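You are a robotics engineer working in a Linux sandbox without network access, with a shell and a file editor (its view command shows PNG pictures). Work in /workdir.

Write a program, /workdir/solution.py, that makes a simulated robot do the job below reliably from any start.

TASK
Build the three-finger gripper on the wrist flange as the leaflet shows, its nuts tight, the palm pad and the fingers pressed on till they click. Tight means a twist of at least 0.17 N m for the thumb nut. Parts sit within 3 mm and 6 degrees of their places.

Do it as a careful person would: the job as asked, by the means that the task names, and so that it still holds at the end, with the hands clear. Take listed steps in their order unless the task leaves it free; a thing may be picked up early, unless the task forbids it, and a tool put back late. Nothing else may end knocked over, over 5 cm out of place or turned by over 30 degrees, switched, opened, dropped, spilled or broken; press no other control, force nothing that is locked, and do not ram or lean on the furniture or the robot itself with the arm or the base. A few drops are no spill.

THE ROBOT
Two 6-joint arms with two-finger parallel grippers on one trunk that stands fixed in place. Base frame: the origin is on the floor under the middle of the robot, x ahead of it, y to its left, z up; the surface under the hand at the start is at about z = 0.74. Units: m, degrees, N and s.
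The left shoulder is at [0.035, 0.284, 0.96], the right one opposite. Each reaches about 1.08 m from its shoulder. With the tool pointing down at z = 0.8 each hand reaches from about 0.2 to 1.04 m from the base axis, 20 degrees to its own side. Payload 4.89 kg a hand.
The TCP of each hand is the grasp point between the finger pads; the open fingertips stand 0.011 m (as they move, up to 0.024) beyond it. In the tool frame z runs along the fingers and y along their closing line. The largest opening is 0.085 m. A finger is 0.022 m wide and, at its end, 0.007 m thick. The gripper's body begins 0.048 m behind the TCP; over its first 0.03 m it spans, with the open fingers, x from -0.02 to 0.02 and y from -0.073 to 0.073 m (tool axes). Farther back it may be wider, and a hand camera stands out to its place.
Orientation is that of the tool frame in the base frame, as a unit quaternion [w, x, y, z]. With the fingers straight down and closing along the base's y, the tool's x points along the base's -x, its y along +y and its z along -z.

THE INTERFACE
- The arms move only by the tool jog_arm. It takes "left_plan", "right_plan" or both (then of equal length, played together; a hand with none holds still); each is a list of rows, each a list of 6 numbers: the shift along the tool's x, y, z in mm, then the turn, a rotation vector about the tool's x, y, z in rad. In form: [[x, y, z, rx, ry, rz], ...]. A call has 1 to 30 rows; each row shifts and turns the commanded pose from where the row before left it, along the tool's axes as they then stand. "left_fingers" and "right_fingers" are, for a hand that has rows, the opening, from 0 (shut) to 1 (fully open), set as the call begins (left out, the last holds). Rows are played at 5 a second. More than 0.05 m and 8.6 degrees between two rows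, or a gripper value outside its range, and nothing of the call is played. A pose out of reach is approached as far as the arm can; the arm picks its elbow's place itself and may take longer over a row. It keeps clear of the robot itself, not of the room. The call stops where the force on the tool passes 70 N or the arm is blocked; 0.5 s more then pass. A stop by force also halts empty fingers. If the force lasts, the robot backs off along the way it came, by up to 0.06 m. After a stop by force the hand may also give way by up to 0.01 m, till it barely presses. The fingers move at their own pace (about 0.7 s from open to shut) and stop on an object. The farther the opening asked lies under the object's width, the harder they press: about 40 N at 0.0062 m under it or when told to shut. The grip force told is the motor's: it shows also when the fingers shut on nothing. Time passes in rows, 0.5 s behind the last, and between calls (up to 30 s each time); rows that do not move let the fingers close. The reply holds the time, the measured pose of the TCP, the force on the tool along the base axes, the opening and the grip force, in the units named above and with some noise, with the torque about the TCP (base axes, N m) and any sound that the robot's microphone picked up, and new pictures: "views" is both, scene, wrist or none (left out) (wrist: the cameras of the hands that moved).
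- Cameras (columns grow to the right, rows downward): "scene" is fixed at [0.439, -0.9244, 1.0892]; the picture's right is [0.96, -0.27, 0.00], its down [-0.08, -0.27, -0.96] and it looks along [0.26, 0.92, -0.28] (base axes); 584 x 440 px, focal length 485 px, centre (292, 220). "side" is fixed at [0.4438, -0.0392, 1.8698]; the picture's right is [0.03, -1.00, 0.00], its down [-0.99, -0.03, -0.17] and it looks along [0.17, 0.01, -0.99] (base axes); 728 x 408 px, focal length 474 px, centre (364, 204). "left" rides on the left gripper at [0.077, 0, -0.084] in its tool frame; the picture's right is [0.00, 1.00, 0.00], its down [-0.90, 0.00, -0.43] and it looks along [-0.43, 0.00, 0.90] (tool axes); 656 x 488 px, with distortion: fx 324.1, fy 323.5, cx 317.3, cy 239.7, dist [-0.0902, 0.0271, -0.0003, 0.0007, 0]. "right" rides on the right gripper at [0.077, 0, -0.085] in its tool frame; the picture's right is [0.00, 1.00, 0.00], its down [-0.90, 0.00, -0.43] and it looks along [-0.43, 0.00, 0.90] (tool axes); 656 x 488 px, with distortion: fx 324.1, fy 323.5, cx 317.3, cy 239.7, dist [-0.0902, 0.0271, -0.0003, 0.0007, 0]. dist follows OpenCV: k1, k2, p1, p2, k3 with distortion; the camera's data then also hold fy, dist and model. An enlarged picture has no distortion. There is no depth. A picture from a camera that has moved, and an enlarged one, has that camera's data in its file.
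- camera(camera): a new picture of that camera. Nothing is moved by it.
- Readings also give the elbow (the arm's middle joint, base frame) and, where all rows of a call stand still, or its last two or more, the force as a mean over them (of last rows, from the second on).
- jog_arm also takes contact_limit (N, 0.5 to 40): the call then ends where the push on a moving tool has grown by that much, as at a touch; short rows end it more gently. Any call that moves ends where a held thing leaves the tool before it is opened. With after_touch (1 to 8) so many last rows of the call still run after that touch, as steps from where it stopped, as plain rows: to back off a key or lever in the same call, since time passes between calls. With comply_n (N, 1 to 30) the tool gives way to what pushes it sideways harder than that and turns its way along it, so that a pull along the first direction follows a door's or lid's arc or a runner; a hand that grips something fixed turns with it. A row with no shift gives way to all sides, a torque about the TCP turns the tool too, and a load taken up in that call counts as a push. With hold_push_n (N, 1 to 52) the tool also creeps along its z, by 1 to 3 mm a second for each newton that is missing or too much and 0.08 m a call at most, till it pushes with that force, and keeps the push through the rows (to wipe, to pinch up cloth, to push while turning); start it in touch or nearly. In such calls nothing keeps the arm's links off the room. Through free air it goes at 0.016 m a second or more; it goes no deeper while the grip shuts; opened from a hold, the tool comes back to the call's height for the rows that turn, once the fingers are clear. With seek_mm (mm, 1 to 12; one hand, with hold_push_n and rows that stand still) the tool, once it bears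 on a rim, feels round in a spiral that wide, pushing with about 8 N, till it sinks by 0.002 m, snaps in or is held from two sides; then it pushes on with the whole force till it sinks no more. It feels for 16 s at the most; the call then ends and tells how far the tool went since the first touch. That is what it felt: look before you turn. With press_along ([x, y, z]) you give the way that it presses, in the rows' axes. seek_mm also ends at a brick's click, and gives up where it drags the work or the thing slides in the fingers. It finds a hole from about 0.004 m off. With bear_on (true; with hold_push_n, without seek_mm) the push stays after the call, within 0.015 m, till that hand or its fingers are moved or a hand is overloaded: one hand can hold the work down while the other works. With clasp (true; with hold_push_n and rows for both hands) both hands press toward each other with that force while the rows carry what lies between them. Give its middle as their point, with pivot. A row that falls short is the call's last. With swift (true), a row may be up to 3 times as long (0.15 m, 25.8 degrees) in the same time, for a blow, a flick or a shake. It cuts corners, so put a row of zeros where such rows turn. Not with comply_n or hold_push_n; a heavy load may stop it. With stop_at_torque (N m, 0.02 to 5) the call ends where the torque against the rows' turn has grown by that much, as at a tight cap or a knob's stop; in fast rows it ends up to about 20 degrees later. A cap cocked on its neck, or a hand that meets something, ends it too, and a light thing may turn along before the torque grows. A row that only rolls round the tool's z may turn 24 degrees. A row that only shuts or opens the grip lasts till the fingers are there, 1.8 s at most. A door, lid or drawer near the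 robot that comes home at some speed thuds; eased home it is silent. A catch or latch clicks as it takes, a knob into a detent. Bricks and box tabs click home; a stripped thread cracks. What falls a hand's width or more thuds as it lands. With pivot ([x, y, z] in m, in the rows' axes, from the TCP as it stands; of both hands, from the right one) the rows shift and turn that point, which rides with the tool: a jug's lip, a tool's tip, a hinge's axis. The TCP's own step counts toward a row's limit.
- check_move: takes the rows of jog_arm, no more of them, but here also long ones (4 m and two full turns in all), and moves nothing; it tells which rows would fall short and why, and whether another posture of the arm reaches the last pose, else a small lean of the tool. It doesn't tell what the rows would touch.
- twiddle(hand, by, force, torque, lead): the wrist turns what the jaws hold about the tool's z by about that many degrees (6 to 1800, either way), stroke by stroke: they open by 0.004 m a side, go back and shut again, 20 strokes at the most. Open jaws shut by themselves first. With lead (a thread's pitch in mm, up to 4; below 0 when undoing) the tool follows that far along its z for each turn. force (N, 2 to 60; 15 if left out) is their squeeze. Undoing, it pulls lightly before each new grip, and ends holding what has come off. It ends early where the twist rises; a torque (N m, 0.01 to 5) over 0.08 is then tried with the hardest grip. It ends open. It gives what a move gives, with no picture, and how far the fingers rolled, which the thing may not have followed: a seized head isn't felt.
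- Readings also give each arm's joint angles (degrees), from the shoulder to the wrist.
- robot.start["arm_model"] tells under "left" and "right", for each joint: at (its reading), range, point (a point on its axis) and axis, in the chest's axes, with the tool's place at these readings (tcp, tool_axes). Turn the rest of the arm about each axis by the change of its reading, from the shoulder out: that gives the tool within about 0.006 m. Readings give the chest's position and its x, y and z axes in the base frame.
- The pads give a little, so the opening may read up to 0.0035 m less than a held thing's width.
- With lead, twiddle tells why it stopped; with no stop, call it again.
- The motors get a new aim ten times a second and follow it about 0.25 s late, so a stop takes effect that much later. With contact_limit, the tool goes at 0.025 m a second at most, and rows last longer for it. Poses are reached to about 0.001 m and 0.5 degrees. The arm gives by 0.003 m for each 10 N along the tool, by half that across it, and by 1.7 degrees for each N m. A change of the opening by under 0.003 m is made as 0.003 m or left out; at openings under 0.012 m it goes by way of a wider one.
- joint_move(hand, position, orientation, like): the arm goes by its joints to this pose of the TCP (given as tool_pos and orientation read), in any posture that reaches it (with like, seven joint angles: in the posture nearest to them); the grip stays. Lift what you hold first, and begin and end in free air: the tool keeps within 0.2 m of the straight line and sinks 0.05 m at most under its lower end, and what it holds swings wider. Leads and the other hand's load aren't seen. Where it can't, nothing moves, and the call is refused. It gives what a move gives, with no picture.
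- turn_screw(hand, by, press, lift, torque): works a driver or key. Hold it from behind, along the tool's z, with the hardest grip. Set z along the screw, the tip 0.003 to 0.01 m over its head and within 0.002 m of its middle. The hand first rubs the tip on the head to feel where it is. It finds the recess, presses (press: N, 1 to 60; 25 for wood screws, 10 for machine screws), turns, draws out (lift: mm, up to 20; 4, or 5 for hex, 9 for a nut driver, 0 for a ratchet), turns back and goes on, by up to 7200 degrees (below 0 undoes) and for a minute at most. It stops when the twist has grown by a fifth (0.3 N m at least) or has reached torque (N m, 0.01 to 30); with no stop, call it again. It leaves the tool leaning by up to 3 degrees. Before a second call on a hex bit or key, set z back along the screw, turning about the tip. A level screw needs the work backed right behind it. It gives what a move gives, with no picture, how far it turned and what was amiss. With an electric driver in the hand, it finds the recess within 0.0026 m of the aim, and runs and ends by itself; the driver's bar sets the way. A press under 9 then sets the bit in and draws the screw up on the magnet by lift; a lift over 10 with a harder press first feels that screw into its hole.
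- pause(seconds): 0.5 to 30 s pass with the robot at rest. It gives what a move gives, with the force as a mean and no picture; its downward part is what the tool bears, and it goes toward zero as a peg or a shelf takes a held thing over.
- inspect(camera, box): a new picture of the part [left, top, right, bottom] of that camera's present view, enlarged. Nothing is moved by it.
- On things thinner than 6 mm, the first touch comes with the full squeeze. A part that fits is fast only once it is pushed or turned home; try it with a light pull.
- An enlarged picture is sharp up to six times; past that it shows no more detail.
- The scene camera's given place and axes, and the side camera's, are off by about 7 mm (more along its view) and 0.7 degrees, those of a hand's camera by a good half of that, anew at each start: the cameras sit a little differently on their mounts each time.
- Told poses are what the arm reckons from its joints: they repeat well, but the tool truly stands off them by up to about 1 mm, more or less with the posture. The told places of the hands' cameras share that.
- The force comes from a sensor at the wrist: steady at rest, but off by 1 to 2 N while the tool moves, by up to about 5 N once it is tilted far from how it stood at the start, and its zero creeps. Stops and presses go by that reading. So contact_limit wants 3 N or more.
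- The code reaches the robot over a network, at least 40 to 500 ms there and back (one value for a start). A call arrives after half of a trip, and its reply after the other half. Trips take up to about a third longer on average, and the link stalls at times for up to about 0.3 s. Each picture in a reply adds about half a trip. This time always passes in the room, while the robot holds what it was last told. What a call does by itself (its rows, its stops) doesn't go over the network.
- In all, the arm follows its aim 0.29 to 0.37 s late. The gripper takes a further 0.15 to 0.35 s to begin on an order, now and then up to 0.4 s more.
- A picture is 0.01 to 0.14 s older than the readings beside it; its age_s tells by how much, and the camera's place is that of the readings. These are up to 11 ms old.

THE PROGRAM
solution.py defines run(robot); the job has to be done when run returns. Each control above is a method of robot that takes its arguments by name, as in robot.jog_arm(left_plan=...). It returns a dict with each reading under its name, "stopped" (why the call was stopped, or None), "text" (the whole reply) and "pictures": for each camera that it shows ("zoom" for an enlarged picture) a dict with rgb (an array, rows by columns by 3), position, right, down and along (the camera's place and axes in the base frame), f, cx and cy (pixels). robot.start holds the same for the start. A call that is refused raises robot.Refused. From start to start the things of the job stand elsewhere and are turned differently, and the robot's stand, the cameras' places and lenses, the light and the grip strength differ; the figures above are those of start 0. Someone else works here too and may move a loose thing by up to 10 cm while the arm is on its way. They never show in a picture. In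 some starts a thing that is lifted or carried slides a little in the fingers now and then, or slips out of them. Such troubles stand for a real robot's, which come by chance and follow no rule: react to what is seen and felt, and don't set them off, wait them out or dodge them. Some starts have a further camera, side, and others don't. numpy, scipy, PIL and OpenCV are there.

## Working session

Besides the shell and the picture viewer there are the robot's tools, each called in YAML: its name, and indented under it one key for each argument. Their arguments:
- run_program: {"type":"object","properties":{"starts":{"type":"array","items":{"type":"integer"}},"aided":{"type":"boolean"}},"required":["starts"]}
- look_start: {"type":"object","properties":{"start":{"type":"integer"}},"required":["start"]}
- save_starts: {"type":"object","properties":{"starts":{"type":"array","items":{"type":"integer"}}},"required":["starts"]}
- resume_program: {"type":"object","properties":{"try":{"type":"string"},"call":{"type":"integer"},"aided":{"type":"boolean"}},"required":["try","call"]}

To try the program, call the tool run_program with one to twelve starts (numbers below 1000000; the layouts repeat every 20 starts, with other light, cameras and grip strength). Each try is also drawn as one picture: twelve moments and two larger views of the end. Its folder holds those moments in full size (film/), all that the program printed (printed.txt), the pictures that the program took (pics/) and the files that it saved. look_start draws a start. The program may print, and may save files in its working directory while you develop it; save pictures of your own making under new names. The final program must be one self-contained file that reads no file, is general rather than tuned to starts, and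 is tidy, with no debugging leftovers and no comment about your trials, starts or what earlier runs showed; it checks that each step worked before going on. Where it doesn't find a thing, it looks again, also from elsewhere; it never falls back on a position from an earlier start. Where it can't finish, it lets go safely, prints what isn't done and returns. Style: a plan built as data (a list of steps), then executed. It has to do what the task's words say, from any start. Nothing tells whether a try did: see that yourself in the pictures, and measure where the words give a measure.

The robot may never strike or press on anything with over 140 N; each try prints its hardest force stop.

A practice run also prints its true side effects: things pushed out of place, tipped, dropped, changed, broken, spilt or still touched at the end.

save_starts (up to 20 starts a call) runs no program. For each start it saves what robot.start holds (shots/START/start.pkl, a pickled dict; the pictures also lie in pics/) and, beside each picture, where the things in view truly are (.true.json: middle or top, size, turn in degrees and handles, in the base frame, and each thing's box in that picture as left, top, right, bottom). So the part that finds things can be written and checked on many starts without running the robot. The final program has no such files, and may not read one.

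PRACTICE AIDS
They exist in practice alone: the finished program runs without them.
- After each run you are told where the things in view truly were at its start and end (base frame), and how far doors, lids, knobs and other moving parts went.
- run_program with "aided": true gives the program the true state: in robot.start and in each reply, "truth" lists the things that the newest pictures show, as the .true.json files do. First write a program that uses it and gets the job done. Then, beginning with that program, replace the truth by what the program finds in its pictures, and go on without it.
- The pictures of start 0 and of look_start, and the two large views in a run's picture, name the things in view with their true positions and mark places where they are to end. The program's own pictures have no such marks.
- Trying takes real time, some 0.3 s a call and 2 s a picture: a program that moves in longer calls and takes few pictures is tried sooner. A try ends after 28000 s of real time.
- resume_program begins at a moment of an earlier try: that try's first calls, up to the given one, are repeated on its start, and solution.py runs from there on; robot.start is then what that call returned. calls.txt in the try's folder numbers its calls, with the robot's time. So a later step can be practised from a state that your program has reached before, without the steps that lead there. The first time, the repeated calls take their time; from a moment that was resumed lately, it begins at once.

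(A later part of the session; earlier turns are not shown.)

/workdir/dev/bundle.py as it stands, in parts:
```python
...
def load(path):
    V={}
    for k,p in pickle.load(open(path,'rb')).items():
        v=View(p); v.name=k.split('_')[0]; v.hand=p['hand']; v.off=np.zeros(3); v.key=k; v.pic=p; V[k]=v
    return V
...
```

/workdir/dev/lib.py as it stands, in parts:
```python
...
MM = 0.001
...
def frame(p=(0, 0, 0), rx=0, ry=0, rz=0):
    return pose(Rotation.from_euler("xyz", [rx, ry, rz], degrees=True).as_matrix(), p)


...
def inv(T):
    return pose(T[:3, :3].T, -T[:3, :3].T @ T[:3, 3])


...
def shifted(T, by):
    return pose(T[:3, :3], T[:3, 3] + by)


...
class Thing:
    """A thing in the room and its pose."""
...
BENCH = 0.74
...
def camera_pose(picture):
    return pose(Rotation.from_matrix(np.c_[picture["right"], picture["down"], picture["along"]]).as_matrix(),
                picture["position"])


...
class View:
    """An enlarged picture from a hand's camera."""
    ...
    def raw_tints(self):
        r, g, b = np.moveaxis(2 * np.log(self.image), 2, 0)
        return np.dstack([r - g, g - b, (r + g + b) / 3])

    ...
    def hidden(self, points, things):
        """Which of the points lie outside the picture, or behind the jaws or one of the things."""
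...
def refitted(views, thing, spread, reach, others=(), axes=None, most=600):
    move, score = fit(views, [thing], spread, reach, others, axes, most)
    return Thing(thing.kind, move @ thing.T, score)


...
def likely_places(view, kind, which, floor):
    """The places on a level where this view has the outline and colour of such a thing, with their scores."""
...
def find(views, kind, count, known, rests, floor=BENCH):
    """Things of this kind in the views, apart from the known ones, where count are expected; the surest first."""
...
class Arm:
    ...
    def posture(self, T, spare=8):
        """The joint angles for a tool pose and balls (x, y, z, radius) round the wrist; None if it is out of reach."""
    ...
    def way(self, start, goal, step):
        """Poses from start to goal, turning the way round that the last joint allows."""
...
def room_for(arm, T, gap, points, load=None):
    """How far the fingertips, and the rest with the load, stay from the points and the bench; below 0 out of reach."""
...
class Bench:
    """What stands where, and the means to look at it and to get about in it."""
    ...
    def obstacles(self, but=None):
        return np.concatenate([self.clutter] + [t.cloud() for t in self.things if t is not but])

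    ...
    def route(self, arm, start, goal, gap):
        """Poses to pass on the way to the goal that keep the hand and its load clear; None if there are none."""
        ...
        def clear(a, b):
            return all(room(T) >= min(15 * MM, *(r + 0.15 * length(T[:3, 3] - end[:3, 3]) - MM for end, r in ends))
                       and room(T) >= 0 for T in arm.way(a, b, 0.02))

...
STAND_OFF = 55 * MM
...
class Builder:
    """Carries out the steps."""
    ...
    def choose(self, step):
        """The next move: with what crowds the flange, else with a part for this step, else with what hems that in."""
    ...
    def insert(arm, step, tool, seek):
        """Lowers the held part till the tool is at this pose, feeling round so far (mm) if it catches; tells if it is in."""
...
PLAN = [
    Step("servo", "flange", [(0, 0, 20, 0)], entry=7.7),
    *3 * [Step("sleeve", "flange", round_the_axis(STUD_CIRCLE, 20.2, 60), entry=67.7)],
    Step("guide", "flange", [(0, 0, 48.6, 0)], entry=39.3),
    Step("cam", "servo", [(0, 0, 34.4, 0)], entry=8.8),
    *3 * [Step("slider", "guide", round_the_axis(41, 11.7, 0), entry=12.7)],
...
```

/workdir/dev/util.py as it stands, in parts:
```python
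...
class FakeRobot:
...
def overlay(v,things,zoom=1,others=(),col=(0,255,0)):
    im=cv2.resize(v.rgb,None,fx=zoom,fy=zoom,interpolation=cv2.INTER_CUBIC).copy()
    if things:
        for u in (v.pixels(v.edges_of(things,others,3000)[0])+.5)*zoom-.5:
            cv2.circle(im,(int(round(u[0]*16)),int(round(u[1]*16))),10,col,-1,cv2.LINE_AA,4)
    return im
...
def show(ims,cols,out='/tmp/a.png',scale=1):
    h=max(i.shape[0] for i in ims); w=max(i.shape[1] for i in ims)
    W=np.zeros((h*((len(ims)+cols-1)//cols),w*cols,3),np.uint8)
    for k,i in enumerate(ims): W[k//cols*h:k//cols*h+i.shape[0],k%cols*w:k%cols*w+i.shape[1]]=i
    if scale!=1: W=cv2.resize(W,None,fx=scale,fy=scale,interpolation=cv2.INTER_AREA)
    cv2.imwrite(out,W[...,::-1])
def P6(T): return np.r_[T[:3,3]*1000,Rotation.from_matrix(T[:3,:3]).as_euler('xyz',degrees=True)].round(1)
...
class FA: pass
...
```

View /tmp/a.png

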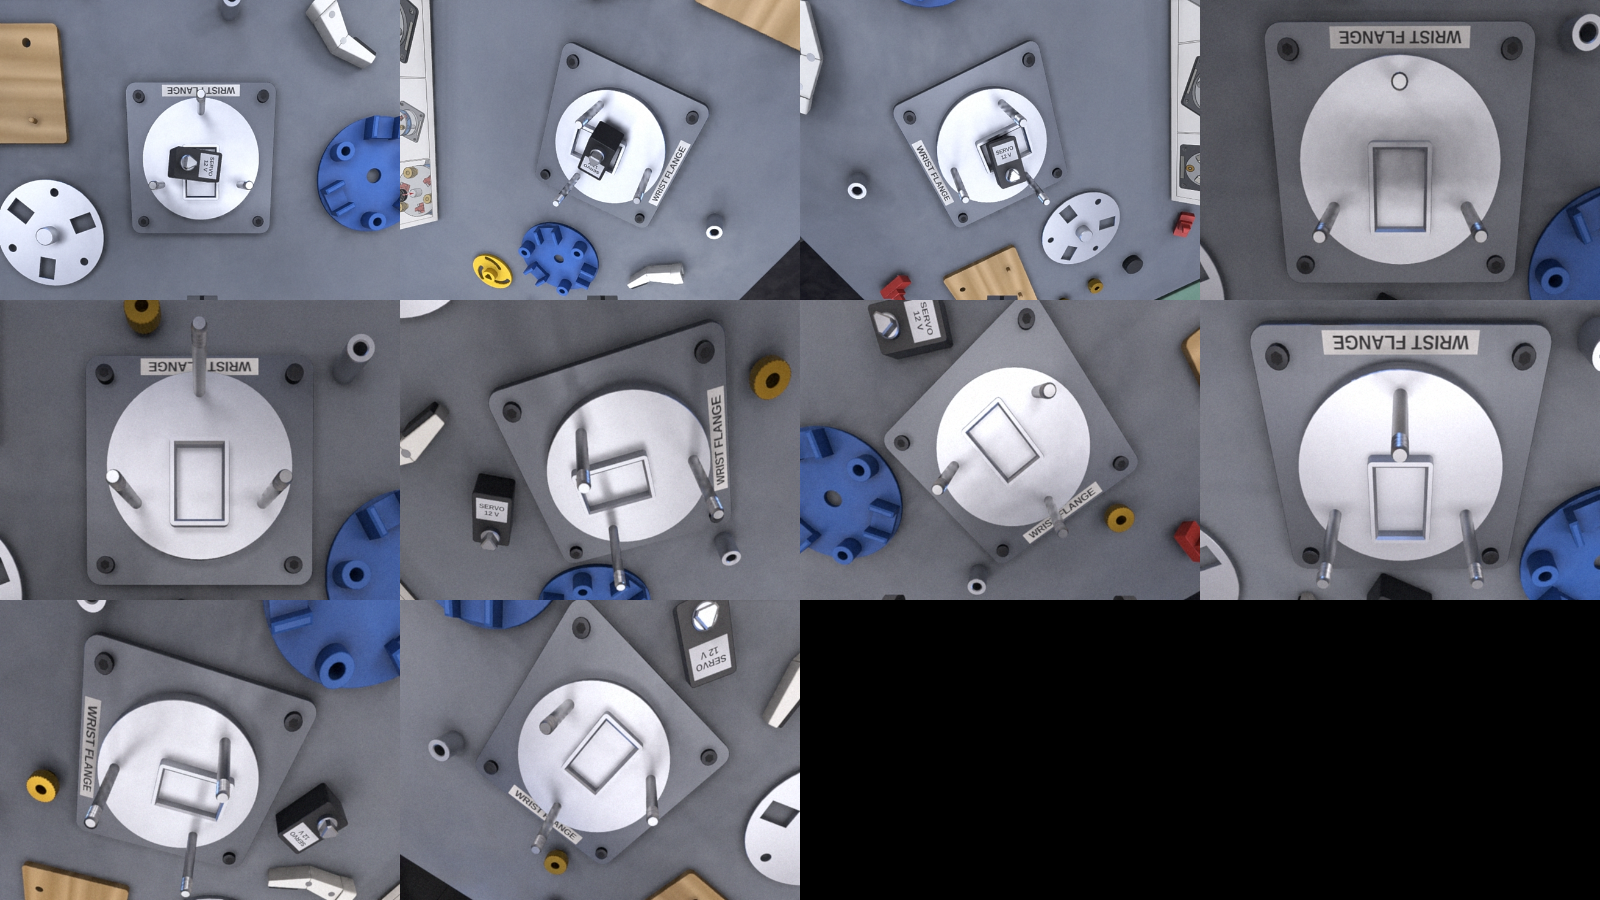

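```bash
cd /workdir; export NOBUILD=1; cat runs/020_start48/pics/003_zoom.json; echo; cat runs/020_start48/pics/000_right.json; ls runs/020_start48; ls runs/020_start48/pics | wc -l
```

```text
{"position": [0.3829, 0.3598, 1.13], "right": [-0.0037, 1.0, -0.0045], "down": [0.9025, 0.0053, 0.4307], "along": [0.4307, -0.0025, -0.9025], "f": 532.8, "cx": 327.4, "cy": 422.4, "age_s": 0.035}
{"position": [0.5129, -0.3651, 1.1014], "right": [-0.0046, 1.0, -0.0049], "down": [0.9027, 0.0062, 0.4303], "along": [0.4303, -0.0025, -0.9027], "f": 324.1, "cx": 317.3, "cy": 239.7, "fy": 323.5, "dist": [-0.0902, 0.0271, -0.0003, 0.0007, 0], "model": "radial", "age_s": 0.026}calls.txt
film
film.png
log.txt
pics
printed.txt
solution.py
46
```

save_starts:
  starts: [48]

```text
shots/48: start.pkl, pics/000_scene.true.json, pics/000_right.true.json, pics/000_left.true.json, pics/000_side.true.json
```

```bash
cd /workdir; export NOBUILD=1; cat > /tmp/t48.py <<'E'
import sys; sys.path.insert(0,'/workdir/dev')
from util import *
r=FakeRobot(48); b=Bench(r,{}); A={a.side:a for a in b.arms}
fs=sorted(glob.glob('/workdir/runs/020_start48/pics/*zoom.png')); V=[]
for i,f in enumerate(fs):
    p=json.load(open(f[:-3]+'json')); p['rgb']=cv2.imread(f)[...,::-1].copy()
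    a=A['left' if i<6 else 'right']; a.T=camera_pose(p)@inv(a.camera); V.append(View(p,a)); print(i,f[-12:],P6(a.T))
for a in b.arms:
    t=np.concatenate([v.raw_tints[::8, ::8].reshape(-1, 3) for v in V[:12] if v.arm is a]); a.grey=np.median(t[t[:,2]>math.log(60),:2],0)
    for t in find([v for v in V[:12] if v.arm is a],'flange',1,[],[0]): print(a.side,P6(t.T),t.score)
E
python3 /tmp/t48.py
```

```text
0 003_zoom.png [ 460.5  359.8 1045.2 -179.8    0.1 -179.9]
1 006_zoom.png [ 460.3  120.2 1045.  -179.8   -0.  -179.9]
2 009_zoom.png [ 680.5  120.4 1044.9 -179.8    0.  -179.9]
3 011_zoom.png [ 836.8  135.4 1055.9 -177.3    7.6 -179.7]
4 014_zoom.png [ 900.4  360.  1045.3 -179.9   -0.1  180. ]
5 016_zoom.png [ 680.2  360.2 1045.2 -179.9   -0.1  180. ]
6 020_zoom.png [ 458.3 -359.1 1044.8 -180.    -0.1  179.8]
7 023_zoom.png [ 459.2 -119.4 1045.6 -179.9   -0.1  179.7]
8 025_zoom.png [ 679.1 -119.7 1044.9 -179.9   -0.1  179.8]
9 028_zoom.png [ 836.5 -135.9 1055.7  177.3    7.6  179.6]
10 030_zoom.png [ 898.6 -360.6 1044.9  179.9    0.1  179.9]
11 033_zoom.png [ 678.8 -359.7 1044.8  179.9    0.1  179.9]
12 036_zoom.png [ 655.8  -55.4 1012.5  179.9    0.1  179.9]
13 038_zoom.png [ 734.4  -56.   898.9 -179.9  -24.   179.9]
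14 041_zoom.png [ 637.  -101.4  956.7  173.7   21.3 -106.4]
15 043_zoom.png [597.9 -32.2 912.6 179.9   0.2 -39.9]
16 046_zoom.png [ 590.2  -55.8  964.  -179.9   20.  -179.9]
17 048_zoom.png [ 640.2  -11.9  957.  -173.9   21.5  106.3]
18 051_zoom.png [ 636.6  -83.4  927.2 -172.2    9.6   40.9]
right [629.9 -56.3 736.9  -0.    0.    0.1] 0.8647629603565901
right [1022.6  -85.3  744.9   -0.7   -3.    -4.9] 0.41508668650100844
right [ 930.  -187.5  734.9   -0.8    1.3  -97.6] 0.3346626700094823
left [624.9 -63.9 741.2  -0.8   0.2  -0.3] 0.7708292906830781
left [1044.3   70.4  742.4   11.3   -5.  -100.2] 0.4014150165039537
```

```bash
cd /workdir; export NOBUILD=1; cat >> /tmp/t48.py <<'E'
a=A['right']; F=find([v for v in V[:12] if v.arm is a],'flange',1,[],[0])[0]
ims=[]
for v in V[12:]:
    out=[]
    for reach in (6,10,15):
        s=refitted([v],F,(10,10,10,2,2,2),reach*MM,most=1500); out.append((round(s.score,2),P6(s.T)))
    print(out); ims.append(overlay(v,[F]))
show([cv2.resize(i,(400,300)) for i in ims],4)
E
python3 /tmp/t48.py | tail -7
```

```text
[(np.float64(0.86), array([630. , -55.9, 736.1,   0.2,  -0.1,   0.1])), (np.float64(0.86), array([630. , -55.9, 736.1,   0.2,  -0.1,   0.1])), (np.float64(0.86), array([630. , -55.9, 736.1,   0.2,  -0.1,   0.1]))]
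[(np.float64(0.81), array([627.8, -56.5, 734.2,   0.1,   0.1,   0. ])), (np.float64(0.81), array([627.8, -56.5, 734.2,   0.1,   0.1,   0. ])), (np.float64(0.8), array([627.9, -56.5, 734.2,   0.1,   0.1,   0. ]))]
[(np.float64(0.47), array([622.2, -53.3, 736.8,   2.2,   0.3,   1. ])), (np.float64(0.5), array([621.7, -54.5, 738.9,   1.1,   0.3,   0.1])), (np.float64(0.5), array([621.7, -54.7, 739.1,   1.1,   0.2,   0.1]))]
[(np.float64(0.28), array([624.9, -59.1, 741. ,   0.3,   1. ,   0.2])), (np.float64(0.81), array([618.1, -60. , 736. ,  -0.3,   0.4,   0. ])), (np.float64(0.81), array([618.1, -60. , 736. ,  -0.3,   0.4,   0. ]))]
[(np.float64(0.71), array([630.7, -56.2, 738.2,   0.2,  -0.1,   0.2])), (np.float64(0.69), array([630.6, -56.2, 738.2,   0.2,  -0.1,   0.2])), (np.float64(0.63), array([630.6, -56.2, 738.2,   0.2,  -0.2,   0.2]))]
[(np.float64(0.43), array([630.4, -62.6, 739.6,  -2.3,  -0.8,   0.3])), (np.float64(0.51), array([630.3, -63.8, 738.9,  -2. ,  -0.8,   0.4])), (np.float64(0.47), array([630.3, -63.4, 739.1,  -2. ,  -0.9,   0.4]))]
[(np.float64(0.37), array([625.7, -64.8, 739.4,  -2.8,   1.2,   0.3])), (np.float64(0.38), array([624.7, -65.6, 738.7,  -1.8,   0.6,   0.5])), (np.float64(0.37), array([624.7, -65.7, 738.9,  -1.2,   0.3,   0.5]))]
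```

View /tmp/a.png

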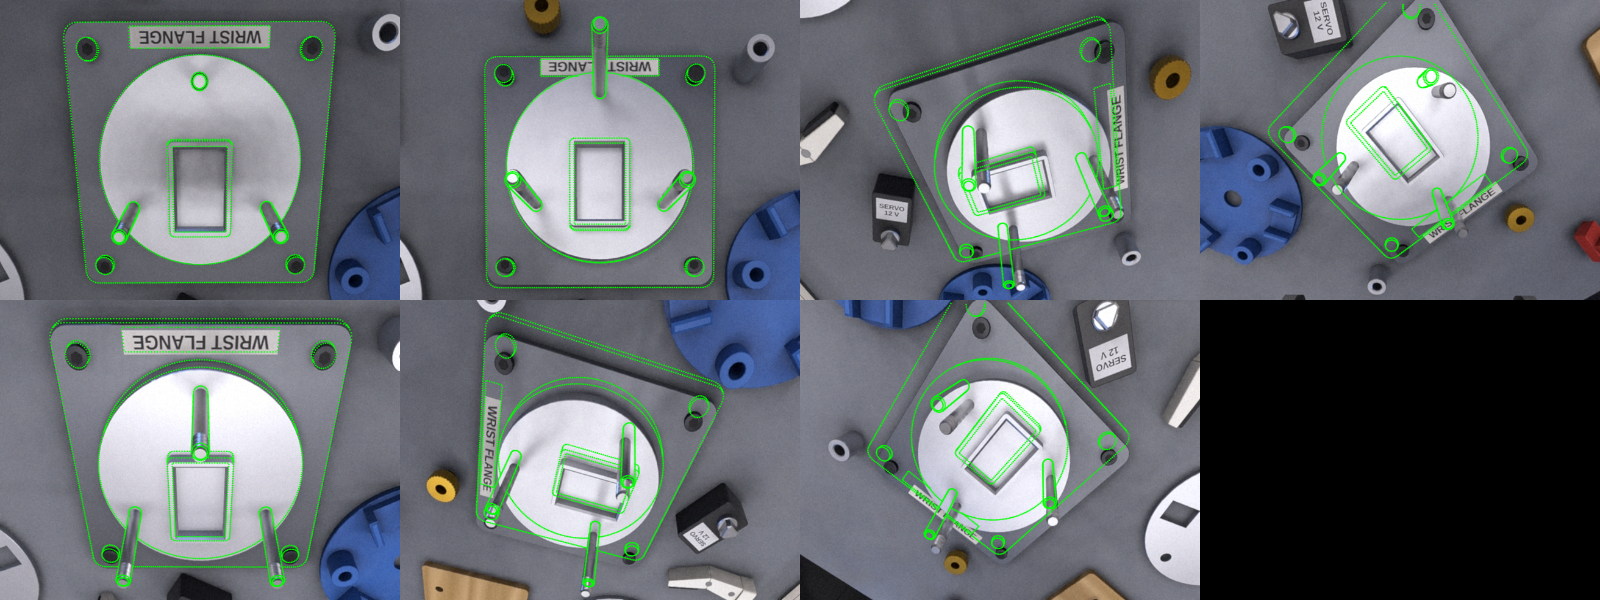

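```bash
cd /workdir; export NOBUILD=1; cat >> dev/util.py <<'E'
def kept(run,name):
    d=pickle.load(open(glob.glob(f'/workdir/runs/{run}/{name}*.pkl')[0],'rb')); V=[]
    for p in d['views']:
        a=FA(); a.T=p['tool']; a.camera=p['camera']; a.gap=p['gap']; a.grey=p['grey']; a.side=p['side']
        V.append(View(dict(rgb=cv2.imdecode(p['jpg'],1),f=p['f'],cx=p['centre'][0]+.5,cy=p['centre'][1]+.5),a))
    return V,[[Thing(*t) for t in L] for L in d['things']]
E
cat > /tmp/t50.py <<'E'
import sys; sys.path.insert(0,'/workdir/dev')
from util import *
V,(fx,bu,lo)=kept('020_start50','s006'); known=fx+bu+lo
for floor in (0,.02):
    P=[(round(float(s),2),p.round(3),V.index(v),w) for v in V for w in range(5) for s,p,_ in likely_places(v,'servo',w,BENCH+floor)]
    for p in sorted(P,key=lambda p:-p[0])[:14]: print(floor,p, V[p[2]].hidden(p[1][None]+.014*Z,known))
    for t in find(V,'servo',1,known,range(5),BENCH+floor): print(P6(t.T),t.score)
E
python3 /tmp/t50.py; grep -n "slipped" -B6 -A22 runs/020_start42/log.txt | cut -c1-200
```

```text
0 (0.84, array([0.58, 0.07, 0.74]), 0, 4) [ True]
0 (0.75, array([0.58, 0.08, 0.74]), 2, 4) [ True]
0 (0.69, array([0.59, 0.07, 0.74]), 1, 4) [ True]
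0 (0.65, array([0.54, 0.26, 0.74]), 0, 4) [False]
0 (0.65, array([0.56, 0.26, 0.74]), 0, 4) [False]
0 (0.64, array([0.57, 0.08, 0.74]), 0, 1) [ True]
0 (0.64, array([0.61, 0.21, 0.74]), 0, 4) [False]
0 (0.63, array([0.58, 0.08, 0.74]), 0, 2) [ True]
0 (0.63, array([0.58, 0.07, 0.74]), 2, 1) [ True]
0 (0.63, array([0.58, 0.07, 0.74]), 2, 2) [ True]
0 (0.63, array([ 0.71, -0.14,  0.74]), 2, 4) [False]
0 (0.62, array([ 0.78, -0.13,  0.74]), 2, 4) [False]
0 (0.61, array([0.58, 0.09, 0.74]), 0, 0) [ True]
0 (0.61, array([0.57, 0.08, 0.74]), 1, 1) [ True]
[ 712.3 -162.   741.     2.5    1.5  -69.9] 0.423364534124998
[ 607.2  251.4  751.5 -143.8  -70.3  -93.7] 0.4164829109648497
[ 784.4 -136.3  738.6   10.7   -4.7   59.5] 0.3613267320993683
[ 563.2  258.8  774.6 -107.1   77.7   90. ] 0.31841596919948295
0.02 (0.84, array([0.59, 0.07, 0.76]), 0, 4) [False]
0.02 (0.76, array([0.59, 0.08, 0.76]), 0, 2) [False]
0.02 (0.72, array([0.57, 0.08, 0.76]), 0, 1) [False]
0.02 (0.68, array([0.58, 0.08, 0.76]), 2, 0) [False]
0.02 (0.68, array([0.57, 0.08, 0.76]), 2, 4) [False]
0.02 (0.68, array([0.58, 0.08, 0.76]), 2, 4) [False]
0.02 (0.68, array([0.57, 0.11, 0.76]), 2, 4) [False]
0.02 (0.66, array([0.61, 0.21, 0.76]), 0, 4) [False]
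0.02 (0.66, array([0.57, 0.09, 0.76]), 2, 1) [False]
0.02 (0.65, array([0.58, 0.09, 0.76]), 0, 0) [False]
0.02 (0.62, array([0.57, 0.06, 0.76]), 1, 4) [False]
0.02 (0.62, array([0.57, 0.08, 0.76]), 2, 2) [False]
0.02 (0.61, array([0.57, 0.09, 0.76]), 1, 2) [False]
0.02 (0.61, array([ 0.7 , -0.12,  0.76]), 2, 4) [False]
[ 603.3  239.9  770.9 -136.6  -76.9  -87.3] 0.4075886020672439
107-[269]    pushed [ 0.73 -0.59  0.15] 0.2 [0.93 0.8  8.76] 
108-[274]    stack 0.72 [ 0.32  0.23 -0.05]
109-[274]    built 0.80 0.6 -0.2 0.2 0.0 -0.0 0.1 high 0.83 0.7 -0.7 1.7 0.2 -0.2 0.1 False
110-[274] cover: right builds=True tilt 0/0 w 20 at [ 0.905 -0.22   0.751] up 1.0 t 473.3
111-[277]    sight cover 0.93 flat 0.93 moved -0.6 0.1 -0.5 0.0 -0.0 -0.0 free-flat -0.0 -0.0 -0.0 -0.1 -0.0 0.0
112-[282]    at grasp -0.4 -0.3 0.3 -0.1 -0.4 0.1 gap 0.02 [ 0.15 -1.23  0.98] 41.7
113:[285] cover: it slipped out of the jaws
114-[285]    searching {'cover': 1} round_the_place
115-[289]    found cover [([0.905, -0.221, 0.751], 0.91)]
116-[289]    kept s056
117-[289] cover: right builds=True tilt 1/0 w 20 at [ 0.905 -0.221  0.751] up 1.0 t 561.9
118-[291]    sight cover 0.94 flat 0.92 moved -0.3 0.2 -0.9 -0.5 0.5 0.0 free-flat 0.0 0.1 0.3 -0.0 -0.1 0.0
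119-[296]    at grasp 0.1 0.6 -0.0 -0.0 0.1 -0.3 gap 0.02 [ 0.05 -1.29  0.76] 41.6
120-[299]    load 0.90 0.90 -0.3 -0.0 -0.4 -0.0 -0.3 0.2  0.02
121-[300]    stack 0.80 [0.64 1.3  0.53]
122-[302]    lowered [ 0.23 -0.1   1.24] 0.3 [ 0.3 -1.9 -1. ] 
123-[303]    pushed [ 0.23 -0.1   0.34] 0.2 [-0.48 -2.39  7.53] 
124-[308]    stack 0.67 [0.64 1.19 0.53]
125-[308]    built 0.92 0.1 -0.2 0.1 -0.0 -0.0 0.1 high 0.92 0.1 -0.2 0.1 -0.2 -0.1 0.2 False
126-[308] nut: right builds=True tilt 4/0 w 23 at [ 0.828 -0.12   0.75 ] up 1.0 t 595.5
127-[310]    sight nut 0.88 flat 0.87 moved 0.5 1.1 -1.3 4.1 1.3 -0.9 free-flat -0.5 0.1 0.9 0.5 0.1 -0.3
128-[315]    at grasp -0.5 -0.1 -0.4 -0.1 -0.0 0.1 gap 0.0236 [ 0.13 -0.93  0.56] 42.2
129-[318]    load 0.91 0.91 -0.5 -0.1 -0.1 -0.2 0.8 0.0  0.0236
130-[319]    stack 0.72 [0.52 1.02 0.83]
131-[321]    lowered [ 0.43 -0.22  7.63] 0.4 [ 1.7 -3.5 -1.4] stopped in row 4 (right hand): the force on the tool changed by as much as was asked; the commanded pose now lies on the row's line, as fa
132-[322]    pushed [ 0.43 -0.12  7.53] 0.4 [-1.06 -3.2   9.11] 
133-[323]    twiddled [ 0.  -0.6 34.6] fingers rolled: 1040.0 | strokes: 7
134-[324]    twiddled [ 0.1  0.1 32. ] fingers rolled: 900.0 | strokes: 6
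135-[325]    twiddled [-0.4  0.1 31.1] fingers rolled: 225.0 | strokes: 4 | stopped: the twist at the wrist rose to the torque asked for
```

```bash
cd /workdir; grep -n "does not go in" -B26 -A12 runs/020_start40/log.txt | cut -c1-190; grep -n "did not close" -B4 -A14 runs/020_start44/log.txt | cut -c1-190; for k in 40 41 42 43 44 45 46 47 49 51; do echo -n "$k: "; grep -c "torque asked" runs/020_start$k/log.txt | tr '\n' ' '; grep -c "twiddled" runs/020_start$k/log.txt| tr '\n' ' '; grep -c "snap" runs/020_start$k/log.txt| tr '\n' ' '; grep -c "topped" runs/020_start$k/log.txt| tr '\n' ' ';  grep -c "sought" runs/020_start$k/log.txt| tr '\n' ' '; grep -c SLID runs/020_start$k/log.txt; done
```

```text
46-[134]    built 0.87 0.5 -0.4 -0.0 0.0 -0.0 0.0 high 0.86 0.3 -0.3 0.7 0.3 -0.3 0.2 False
47-[134] guide: left builds=True tilt 1/0 w 32 at [0.773 0.147 0.752] up 1.0 t 263.4
48-[136]    sight guide 0.86 flat 0.79 moved -0.4 -0.3 0.9 -0.5 0.9 -0.0 free-flat -0.3 0.4 1.1 -0.0 0.1 0.0
49-[141]    at grasp -0.1 -0.0 -0.4 0.2 -0.0 -0.0 gap 0.032 [-0.54  0.69  0.27] 40.4
50-[144]    load 0.80 0.80 -0.2 0.1 0.1 0.1 -0.0 -0.2  0.032
51-[145]    stack 0.81 [0.78 0.25 0.88]
52-[147]    lowered [-0.04  0.01  1.68] 0.2 [-0.5  0.3 -1.6] 
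53-[148]    pushed [ 0.26 -0.29 -0.02] 0.3 [-2.47  1.72  8.21] 
54-[153]    stack 0.84 [0.27 0.41 0.39]
55-[153]    built 0.84 0.4 -0.5 0.2 0.0 0.0 -0.1 high 0.84 0.3 -0.3 0.5 0.1 0.1 -0.1 False
56-[153] cam: left builds=True tilt 1/0 w 22 at [0.717 0.366 0.749] up 1.0 t 295.4
57-[155]    sight cam 0.92 flat 0.90 moved -0.2 0.2 -0.6 0.2 1.3 0.3 free-flat 0.2 0.0 0.6 0.0 -0.1 0.1
58-[160]    at grasp 0.5 -0.5 -0.6 -0.2 0.1 -0.3 gap 0.0215 [-1.31  0.64 -0.4 ] 40.8
59-[163]    load 0.90 0.90 0.4 -0.0 -0.7 0.1 0.2 0.1  0.0215
60-[164]    stack 0.74 [0.25 0.29 0.28]
61-[164]    base 0.00 0.0 0.0 0.0 0.0 0.0 0.0
62-[166]    lowered [ 0.01 -0.25  1.33] 0.3 [-1.3  0.6  0.6] 
63-[167]    pushed [ 0.11 -0.65  0.33] 0.2 [-2.89  1.81  8.91] 
64-[172]    stack 0.73 [0.34 0.1  0.67]
65-[172]    built 0.87 -0.6 0.2 -0.0 -0.0 -0.0 -0.0 high 0.87 -0.5 0.2 0.1 -0.0 -0.1 -0.0 False
66-[172] slider: right builds=True tilt 18/15 w 14 at [ 0.964 -0.329  0.757] up 0.84 t 131.4
67-[176]    sight slider 0.88 flat 0.87 moved -0.4 -0.2 -0.1 -1.2 -0.2 0.0 free-flat -0.0 0.4 -0.4 0.3 0.1 0.1
68-[181]    at grasp 0.3 0.0 0.1 0.2 0.1 0.2 gap 0.0139 [ 0.38 -0.06  0.47] 40.6
69-[185]    load 0.91 0.91 -0.4 0.0 0.5 -0.2 -0.4 -0.0  0.0139
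70-[187]    load 0.90 0.90 -0.0 -0.0 0.1 0.0 0.1 0.1  0.0139
71-[189]    load 0.90 0.90 0.0 0.0 -0.0 -0.0 -0.0 -0.1  0.0139
72:[189] slider: it does not go in as it is held
73-[191]    load 0.89 0.89 -0.0 0.0 -0.0 -0.0 -0.3 -0.0  0.0139
74-[193]    down 0.2 0.0 0.3 -0.1 0.3 -0.2 [ 0.3  0.2 -0.2]
75-[196] slider: left builds=True tilt 9/0 w 14 at [0.55  0.12  0.757] up 0.99 t 333.2
76-[199]    sight slider 0.89 flat 0.87 moved 0.5 -0.2 0.1 -0.1 0.0 0.6 free-flat -0.2 0.1 0.5 -0.3 0.6 -0.3
77-[204]    at grasp -0.8 -0.1 0.2 -0.2 -0.1 -0.2 gap 0.0139 [-1.56  0.68  0.46] 40.5
78-[207]    load 0.94 0.94 -0.1 -0.1 -0.2 0.5 0.2 0.1  0.0139
79-[208]    stack 0.76 [0.52 0.21 0.59]
80-[208]    base 0.84 -0.1 0.0 0.0 -0.0 0.0 -0.1
81-[210]    lowered [0.52 0.21 0.74] 0.0 [-0.8  0.3  0.4] 
82-[211]    pushed [ 0.72 -0.39 -0.06] 0.3 [-1.71  1.15  8.91] 
83-[216]    stack 0.74 [0.24 0.32 0.48]
84-[216]    built 0.83 0.8 -0.5 0.3 -0.0 -0.0 -0.2 high 0.84 0.9 0.2 2.0 -0.3 -0.3 -0.1 False
49-[152]    built 0.88 0.2 0.5 -0.1 0.0 -0.0 -0.1 high 0.87 0.2 0.6 0.4 0.1 -0.5 -0.1 False
50-[152] sleeve: left builds=True tilt 1/0 w 18 at [0.61  0.338 0.755] up 1.0 t 292.7
51-[154]    sight sleeve 0.91 flat 0.91 moved -0.2 0.8 -0.6 0.8 -0.2 -1.6 free-flat -0.1 -0.0 0.4 0.0 -0.2 0.4
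52-[159]    at grasp 0.1 0.5 0.0 -0.0 0.1 -0.2 gap 0.0 [0.21 0.78 1.09] 34.6
53:[162] sleeve: the jaws did not close on it
54-[162] sleeve: left builds=True tilt 0/0 w 18 at [0.61  0.338 0.754] up 1.0 t 310.3
55-[164]    sight sleeve 0.06 flat 0.06 moved -1.4 -0.7 -0.0 0.0 0.0 0.1 free-flat 0.2 0.7 0.0 1.3 0.3 -0.0
56-[164]    sight sleeve 0.09 flat 0.09 moved -12.9 16.4 9.0 89.4 12.4 12.3 free-flat 0.0 0.2 -0.0 0.9 0.7 -0.0
57-[164] sleeve: it is no longer where it was
58-[164]    searching {'sleeve': 1} round_the_place
59-[168]    found sleeve [([0.631, 0.276, 0.752], 0.81), ([0.75, 0.372, 0.746], 0.74), ([0.709, 0.431, 0.755], 0.6)]
60-[168]    kept s026
61-[170]    sight sleeve 0.90 flat 0.90 moved -0.7 0.3 1.8 -0.4 0.2 -4.0 free-flat -0.0 0.0 0.5 0.1 -0.1 0.4
62-[170] sleeve: left builds=True tilt 0/0 w 18 at [0.631 0.277 0.754] up 1.0 t 322.3
63-[172]    sight sleeve 0.90 flat 0.90 moved 0.2 -0.1 -0.0 0.0 -0.0 -0.1 free-flat -0.0 0.0 0.3 0.1 -0.3 0.2
64-[177]    at grasp 1.0 -0.1 -0.2 -0.2 0.0 -0.0 gap 0.018 [0.13 0.9  0.78] 42.7
65-[180]    load 0.94 0.94 0.3 0.0 -0.4 0.2 -0.5 0.0  0.018
66-[181]    stack 0.76 [ 0.13 -0.1  -0.04]
67-[183]    lowered [0.33 0.34 1.24] 0.1 [-1.4 -0.9  1.3] 
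40: 3 9 4 10 0 0
41: 1 9 4 7 0 0
42: 3 9 4 6 0 1
43: 3 9 4 8 0 0
44: 3 9 4 6 0 0
45: 3 9 3 9 0 2
46: 3 9 4 9 0 2
47: 3 9 4 8 0 0
49: 1 9 4 7 0 1
51: 3 9 4 7 0 1
```

```bash
cd /workdir; grep -h "twiddled" runs/020_start4[19]/log.txt | cut -c1-150; for k in 40 42 45 47; do echo $k; grep -E "pad:|pressed|topped|finger: .*builds=True|snap" runs/020_start$k/log.txt | cut -c1-130; done
```

```text
[315]    twiddled [ 0.2 -0.8 33.5] fingers rolled: 1070.0 | strokes: 7
[316]    twiddled [ 0.9  0.3 31. ] fingers rolled: 900.0 | strokes: 6
[317]    twiddled [ 0.3 -0.6 30.9] fingers rolled: 207.0 | strokes: 4 | stopped: it turns too hard, or the strokes slip, at about 0.24 N m
[342]    twiddled [-0.7 -0.2 34.6] fingers rolled: 1060.0 | strokes: 7
[343]    twiddled [-0.4  0.1 31.3] fingers rolled: 900.0 | strokes: 6
[344]    twiddled [-0.5 -0.  30.7] fingers rolled: 232.0 | strokes: 4 | stopped: the twist at the wrist rose to the torque asked for
[365]    twiddled [-0.4  0.1 34.8] fingers rolled: 1030.0 | strokes: 7
[366]    twiddled [-0.4 -0.3 32.1] fingers rolled: 900.0 | strokes: 6
[367]    twiddled [-0.2 -0.1 31.4] fingers rolled: 258.0 | strokes: 4 | stopped: it turns too hard, or the strokes slip, at about 0.24 N m
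[296]    twiddled [-0.3 -0.  37.5] fingers rolled: 1030.0 | strokes: 7
[297]    twiddled [-0.3 -0.1 33.9] fingers rolled: 900.0 | strokes: 6
[298]    twiddled [-0.3  0.2 34. ] fingers rolled: 259.0 | strokes: 4 | stopped: it turns too hard, or the strokes slip, at about 0.24 N m
[323]    twiddled [-0.2  0.1 33.7] fingers rolled: 1020.0 | strokes: 7
[324]    twiddled [-0.2 -0.1 30.5] fingers rolled: 900.0 | strokes: 6
[325]    twiddled [ 0.1 -0.2 29.9] fingers rolled: 264.0 | strokes: 4 | stopped: the twist at the wrist rose to the torque asked for
[344]    twiddled [ 0.2  0.2 34.8] fingers rolled: 1020.0 | strokes: 7
[345]    twiddled [-0.4 -0.2 32.9] fingers rolled: 900.0 | strokes: 6
[346]    twiddled [-0.2  0.2 31.7] fingers rolled: 259.0 | strokes: 4 | stopped: it turns too hard, or the strokes slip, at about 0.23 N m
40
[306]    lowered [-0.04 -0.41  7.82] 0.2 [ 0.2  0.1 -0.3] stopped in row 4 (right hand): the force on the tool changed by as much 
[310]    twiddled [ 0.  -0.3 33.1] fingers rolled: 252.0 | strokes: 4 | stopped: the twist at the wrist rose to the torque asked f
[327]    lowered [-0.28 -0.09  8.35] 0.3 [0.  0.5 0.2] stopped in row 4 (right hand): the force on the tool changed by as much as 
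[335]    lowered [ 0.38 -0.01  7.8 ] 0.2 [0.1 0.6 1.2] stopped in row 4 (right hand): the force on the tool changed by as much as 
[339]    twiddled [-0.5 -0.1 32.4] fingers rolled: 127.0 | strokes: 3 | stopped: the twist at the wrist rose to the torque asked f
[357]    lowered [-0.07 -0.16  7.87] 0.2 [0.1 0.1 0.6] stopped in row 4 (right hand): the force on the tool changed by as much as 
[361]    twiddled [-0.3 -0.2 30.8] fingers rolled: 278.0 | strokes: 4 | stopped: the twist at the wrist rose to the torque asked f
[365] pad: right builds=True tilt 0/0 w 31 at [ 0.84  -0.314  0.747] up 1.0 t 1136.4
[378]    lowered [0.25 0.15 6.15] 0.2 [ 0.3 -0.2 -0.7] stopped in row 4 (right hand): the force on the tool changed by as much as 
[380]    pressed 14 -0.1 [-0.6  -0.1  13.38] 
[381]    pressed 17 -0.1 [-1.39 -0.54 16.62] 
[382]    pressed 20 -1.2 [-2.27 -1.57 18.86] heard: snap
[402] finger: left builds=True tilt 0/0 w 18 at [0.57  0.145 0.78 ] up 1.0 t 522.0
[417]    lowered [ 0.17 -0.09 10.39] 0.2 [-0.5  1.   1.7] stopped in row 5 (left hand): the force on the tool changed by as much a
[420]    pressed 14 -0.2 [-3.22  1.14 12.85] 
[421]    pressed 17 -0.9 [-3.37  1.81 15.98] heard: snap
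[443] finger: left builds=True tilt 0/0 w 18 at [0.565 0.145 0.78 ] up 1.0 t 1249.0
[457]    lowered [ 0.18 -0.32 10.05] 0.4 [-1.5  0.6  0.2] stopped in row 5 (left hand): the force on the tool changed by as much a
[459]    pressed 14 -0.1 [-3.54  0.92 13.34] 
[460]    pressed 17 -0.9 [-3.81  1.28 15.81] heard: snap
[495] finger: left builds=True tilt 0/0 w 18 at [0.565 0.14  0.78 ] up 1.0 t 1372.5
[510]    pressed 14 -1.2 [-1.47  1.4  13.  ] heard: snap
42
[321]    lowered [ 0.43 -0.22  7.63] 0.4 [ 1.7 -3.5 -1.4] stopped in row 4 (right hand): the force on the tool changed by as much 
[325]    twiddled [-0.4  0.1 31.1] fingers rolled: 225.0 | strokes: 4 | stopped: the twist at the wrist rose to the torque asked f
[342]    lowered [ 0.37 -0.14  7.79] 0.5 [1.5 0.  1.3] stopped in row 4 (right hand): the force on the tool changed by as much as 
[346]    twiddled [ 0.  -0.  34.6] fingers rolled: 225.0 | strokes: 4 | stopped: the twist at the wrist rose to the torque asked f
[363]    lowered [ 0.11 -0.48  8.15] 0.2 [-1.2 -0.9  1.5] stopped in row 4 (right hand): the force on the tool changed by as much 
[367]    twiddled [-0.3 -0.3 33.6] fingers rolled: 250.0 | strokes: 4 | stopped: the twist at the wrist rose to the torque asked f
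[371] pad: right builds=True tilt 2/0 w 31 at [ 0.475 -0.182  0.747] up 1.0 t 1187.1
[386]    pressed 14 -0.1 [-1.82 -2.13 13.21] 
[387]    pressed 17 -0.1 [-2.15 -2.54 16.6 ] 
[388]    pressed 20 -1.2 [-4.36 -4.04 18.83] heard: snap
[408] finger: right builds=True tilt 0/0 w 18 at [ 0.77 -0.1   0.78] up 1.0 t 1257.9
[423]    pressed 14 -0.1 [-1.45 -2.48 13.17] 
[424]    pressed 17 -1.0 [-1.98 -2.45 15.89] heard: snap
[445] finger: left builds=True tilt 0/0 w 18 at [0.515 0.24  0.78 ] up 1.0 t 1329.6
[460]    pressed 14 -0.2 [-0.11  0.87 13.  ] 
[461]    pressed 17 -1.3 [-0.94  1.47 16.  ] heard: snap
[481] finger: left builds=True tilt 0/0 w 18 at [0.515 0.385 0.78 ] up 1.0 t 1395.9
[497]    pressed 14 -0.1 [-0.17  0.95 13.29] 
[498]    pressed 17 -1.0 [ 0.07  0.27 15.83] heard: snap
45
[250]    lowered [-0.33 -0.89 16.77] 0.3 [-1.3 -1.9  2. ] stopped in row 3 (left hand): the force on the tool changed by as much a
[320]    lowered [ 0.52 -0.79  7.29] 0.4 [-0.8 -0.2  1. ] stopped in row 4 (right hand): the force on the tool changed by as much 
[324]    twiddled [ 0.6 -0.7 31.7] fingers rolled: 226.0 | strokes: 5 | stopped: the twist at the wrist rose to the torque asked f
[341]    lowered [ 0.53 -0.59  8.07] 0.5 [ 1.2 -1.4 -2.8] stopped in row 4 (right hand): the force on the tool changed by as much 
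[345]    twiddled [ 0.7 -0.6 29.6] fingers rolled: 269.0 | strokes: 4 | stopped: the twist at the wrist rose to the torque asked f
[362]    lowered [ 0.19 -0.58  8.29] 0.3 [-0.7  0.7  1.3] stopped in row 4 (right hand): the force on the tool changed by as much 
[370]    lowered [ 0.33 -0.76  8.02] 0.2 [-0.1 -0.6  1.2] stopped in row 4 (right hand): the force on the tool changed by as much 
[374]    twiddled [-0.6 -1.2 35.5] fingers rolled: 208.0 | strokes: 5 | stopped: the twist at the wrist rose to the torque asked f
[378] pad: right builds=True tilt 4/0 w 31 at [ 0.453 -0.377  0.749] up 1.0 t 1150.5
[393]    pressed 14 -0.1 [-0.81 -0.63 13.47] 
[394]    pressed 17 -0.2 [-1.45 -1.13 16.54] 
[395]    pressed 20 -1.6 [-2.1  -1.78 18.29] heard: snap
[418] finger: left builds=True tilt 0/0 w 18 at [0.695 0.18  0.78 ] up 1.0 t 1220.2
[432]    pushed [ 0.23 -0.16 -1.09] 0.4 [ 0.5  -0.32  8.29] heard: snap
[454] finger: right builds=True tilt 0/0 w 18 at [ 0.72 -0.24  0.78] up 1.0 t 1286.2
[469]    pressed 14 -0.3 [-1.11 -0.59 13.19] 
[470]    pressed 17 -1.0 [-0.69 -0.72 15.64] heard: snap
[475] Stopped: the finger could not be built in. Not built in: finger.
47
[104]    lowered [ 0.59 -0.18 66.01] 0.2 [-0.2 -0.5 -0.2] stopped in row 4 (left hand): the force on the tool changed by as much a
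[283]    lowered [ 0.01 -0.04  8.8 ] 0.3 [-0.3 -1.2 -0.3] stopped in row 4 (right hand): the force on the tool changed by as much 
[287]    twiddled [-0.2 -0.6 30.3] fingers rolled: 201.0 | strokes: 4 | stopped: the twist at the wrist rose to the torque asked f
[304]    lowered [ 0.22 -0.64  7.78] 0.2 [-0.9  0.1  2.3] stopped in row 4 (right hand): the force on the tool changed by as much 
[308]    twiddled [-0.2 -0.6 29.7] fingers rolled: 286.0 | strokes: 5 | stopped: the twist at the wrist rose to the torque asked f
[340]    lowered [-0.18 -0.23  7.7 ] 0.5 [ 0.5 -0.1  0.8] stopped in row 4 (right hand): the force on the tool changed by as much 
[344]    twiddled [-0.   0.1 31.8] fingers rolled: 252.0 | strokes: 5 | stopped: the twist at the wrist rose to the torque asked f
[348] pad: right builds=True tilt 1/0 w 31 at [ 0.544 -0.213  0.749] up 1.0 t 1144.0
[361]    lowered [ 0.08 -0.33  5.52] 0.4 [ 0.5  1.  -0.1] stopped in row 4 (right hand): the force on the tool changed by as much 
[363]    pressed 14 -0.1 [-0.73  1.13 12.98] 
[364]    pressed 17 -0.2 [-2.97 -0.97 16.77] 
[365]    pressed 20 -1.0 [-3.26 -0.82 18.73] heard: snap
[370] finger: left builds=True tilt 0/0 w 18 at [0.565 0.41  0.78 ] up 1.0 t 452.9
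[387]    pressed 14 -1.0 [-1.78 -0.59 12.52] heard: snap
[407] finger: left builds=True tilt 0/0 w 18 at [0.565 0.19  0.78 ] up 1.0 t 1252.0
[422]    pressed 14 -1.1 [-1.23 -0.05 12.71] heard: snap
[443] finger: right builds=True tilt 0/0 w 18 at [ 0.82  -0.235  0.78 ] up 1.0 t 1318.3
[458]    pressed 14 -1.1 [-2.15  1.14 13.33] heard: snap
```

```bash
cd /workdir; export NOBUILD=1; cat >> dev/util.py <<'E'
def restored(run,call):
    st=pickle.load(open(f'/workdir/runs/{run}/ck{call}.pkl','rb')); r=FA(); r.start={**st['start'],'pictures':st['lens']}
    B=Builder(r,PLAN); b=B.bench
    for a,(a.camera,a.grey,a.aim) in zip(b.arms,st['arms']): a.T=a.aim; a.gap=0.03
    b.needed.clear(); b.needed.update(st['needed']); b.clutter,b.top=st['clutter'],st['top']
    b.fixtures,b.built,b.loose=([Thing(*x) for x in L] for L in st['things'])
    return B
E
cat > /tmp/t45.py <<'E'
import sys; sys.path.insert(0,'/workdir/dev')
from util import *
B=restored('020_start45',475); b=B.bench; b.busy=b.arms[0]
m=B.choose(PLAN[-1]); arm=m.arm; goal=m.thing.T@m.grip.T@frame(-STAND_OFF*Z); pts=b.obstacles()
print(P6(arm.aim),P6(goal)); print(arm.posture(arm.aim)[0],arm.posture(goal)[0], room_for(arm,goal,m.opening,pts))
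print(b.route(arm,arm.aim,goal,m.opening))
for z in (0.9,1.0):
    a,g=shifted(arm.aim,max(0,z-arm.aim[2,3])*Z),shifted(goal,(z-goal[2,3])*Z)
    for T in arm.way(a,g,0.02):
        p=arm.posture(T,-50); print(z,P6(T),np.round(room_for(arm,T,m.opening,pts),3),p and p[0])
print(arm.range)
E
python3 /tmp/t45.py
```

```text
[ 669.3   -9.4  947.5 -180.    -0.2  179.3] [ 502.7 -371.   807.4 -178.9   47.2  176.7]
[ 23.44  35.78  71.32 106.89  89.91  24.13] [-15.86  42.76 154.94 244.39  81.91  -8.55] (np.float64(0.02), np.float64(0.02))
None
0.9 [ 661.4  -26.6  945.2 -179.8    2.   179.2] [0.02 0.02] [ 22.77  32.85  77.04 111.69  90.96  23.59]
0.9 [ 653.4  -43.8  943.  -179.7    4.3  179. ] [0.02 0.02] [ 22.06  30.12  82.43 116.37  91.95  22.98]
0.9 [ 645.5  -61.1  940.7 -179.6    6.5  178.9] [0.02 0.02] [ 21.3   27.55  87.54 120.98  92.89  22.28]
0.9 [ 637.6  -78.3  938.5 -179.4    8.8  178.8] [0.02 0.02] [ 20.48  25.13  92.43 125.53  93.76  21.5 ]
0.9 [ 629.6  -95.5  936.2 -179.3   11.   178.6] [0.02 0.02] [ 19.59  22.85  97.12 130.07  94.56  20.62]
0.9 [ 621.7 -112.7  933.9 -179.2   13.3  178.5] [0.02 0.02] [ 18.63  20.71 101.64 134.6   95.27  19.64]
0.9 [ 613.8 -129.9  931.7 -179.1   15.6  178.4] [0.02 0.02] [ 17.59  18.69 106.   139.16  95.89  18.57]
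0.9 [ 605.8 -147.1  929.4 -179.    17.8  178.3] [0.02 0.02] [ 16.46  16.81 110.24 143.75  96.39  17.39]
0.9 [ 597.9 -164.4  927.1 -179.    20.1  178.2] [0.02 0.02] [ 15.22  15.07 114.35 148.39  96.77  16.11]
0.9 [ 590.  -181.6  924.9 -178.9   22.3  178. ] [0.02 0.02] [ 13.86  13.47 118.34 153.1   97.    14.72]
0.9 [ 582.  -198.8  922.6 -178.9   24.6  177.9] [0.02 0.02] [ 12.37  12.02 122.23 157.9   97.08  13.22]
0.9 [ 574.1 -216.   920.4 -178.8   26.9  177.8] [0.02 0.02] [ 10.73  10.74 126.03 162.8   96.96  11.6 ]
0.9 [ 566.2 -233.2  918.1 -178.8   29.1  177.7] [0.02 0.02] [  8.92   9.65 129.72 167.82  96.64   9.86]
0.9 [ 558.2 -250.5  915.8 -178.8   31.4  177.6] [0.02 0.02] [  6.91   8.77 133.33 172.97  96.08   8.  ]
0.9 [ 550.3 -267.7  913.6 -178.7   33.6  177.5] [0.02 0.02] [  4.67   8.13 136.85 178.28  95.24   6.02]
0.9 [ 542.4 -284.9  911.3 -178.7   35.9  177.3] [0.02 0.02] [  2.16   7.76 140.28 183.76  94.09   3.92]
0.9 [ 534.4 -302.1  909.  -178.7   38.2  177.2] [0.02 0.02] [ -0.64   7.72 143.62 189.45  92.58   1.69]
0.9 [ 526.5 -319.3  906.8 -178.8   40.4  177.1] [0.02 0.02] [ -3.79   8.06 146.88 195.37  90.66  -0.66]
0.9 [ 518.6 -336.5  904.5 -178.8   42.7  177. ] [0.02 0.02] [ -7.33   8.86 150.04 201.58  88.29  -3.15]
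0.9 [ 510.6 -353.8  902.3 -178.9   45.   176.8] [0.02 0.02] [-11.34  10.23 153.12 208.12  85.39  -5.77]
0.9 [ 502.7 -371.   900.  -178.9   47.2  176.7] [-1 -1] [-15.86  12.31 156.1  215.09  81.91  -8.55]
1.0 [ 661.   -27.5 1000.  -179.8    2.1  179.2] [0.02 0.02] [ 22.74  30.54  72.41 104.84  91.01  23.57]
1.0 [ 652.7  -45.6 1000.  -179.7    4.5  179. ] [0.02 0.02] [ 21.99  27.3   78.05 109.38  92.05  22.91]
1.0 [ 644.3  -63.6 1000.  -179.5    6.9  178.9] [0.02 0.02] [ 21.18  24.22  83.37 113.78  93.03  22.17]
1.0 [ 636.   -81.7 1000.  -179.4    9.2  178.7] [0.02 0.02] [ 20.3   21.28  88.41 118.09  93.93  21.33]
1.0 [ 627.7  -99.8 1000.  -179.3   11.6  178.6] [0.02 0.02] [ 19.36  18.46  93.23 122.33  94.75  20.38]
1.0 [ 619.3 -117.9 1000.  -179.2   14.   178.5] [0.02 0.02] [ 18.33  15.75  97.85 126.52  95.47  19.33]
1.0 [ 611.  -136.  1000.  -179.1   16.4  178.3] [0.02 0.02] [ 17.2   13.13 102.31 130.67  96.08  18.17]
1.0 [ 602.7 -154.  1000.  -179.    18.7  178.2] [0.02 0.02] [ 15.97  10.59 106.61 134.81  96.56  16.9 ]
1.0 [ 594.3 -172.1 1000.  -178.9   21.1  178.1] [0.02 0.02] [ 14.62   8.14 110.77 138.93  96.89  15.5 ]
1.0 [ 586.  -190.2 1000.  -178.9   23.5  178. ] [0.02 0.02] [ 13.14   5.77 114.82 143.06  97.06  13.98]
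1.0 [ 577.7 -208.3 1000.  -178.8   25.8  177.9] [0.02 0.02] [ 11.49   3.47 118.75 147.18  97.04  12.34]
1.0 [ 569.3 -226.4 1000.  -178.8   28.2  177.7] [0.02 0.02] [  9.67   1.25 122.57 151.3   96.8   10.57]
1.0 [ 561.  -244.4 1000.  -178.8   30.6  177.6] [0.02 0.02] [  7.64  -0.9  126.3  155.42  96.3    8.66]
1.0 [ 552.7 -262.5 1000.  -178.7   33.   177.5] [0.02 0.02] [  5.36  -2.98 129.93 159.52  95.52   6.63]
1.0 [ 544.3 -280.6 1000.  -178.7   35.3  177.4] [0.02 0.02] [  2.82  -4.99 133.47 163.6   94.41   4.45]
1.0 [ 536.  -298.7 1000.  -178.7   37.7  177.2] [0.02 0.02] [ -0.05  -6.93 136.92 167.63  92.91   2.15]
1.0 [ 527.7 -316.7 1000.  -178.8   40.1  177.1] [0.02 0.02] [ -3.29  -8.82 140.29 171.57  90.98  -0.3 ]
1.0 [ 519.3 -334.8 1000.  -178.8   42.5  177. ] [0.02 0.02] [ -6.96 -10.64 143.59 175.4   88.55  -2.89]
1.0 [ 511.  -352.9 1000.  -178.9   44.8  176.8] [0.02 0.02] [-11.12 -12.42 146.8  179.05  85.55  -5.64]
1.0 [ 502.7 -371.  1000.  -178.9   47.2  176.7] [0.02 0.02] [-15.86 -14.18 149.93 182.44  81.91  -8.55]
[[-170.  170.]
 [ -95.  112.]
 [   2.  164.]
 [ -66.  273.]
 [-170.  170.]
 [-175.  175.]]
```

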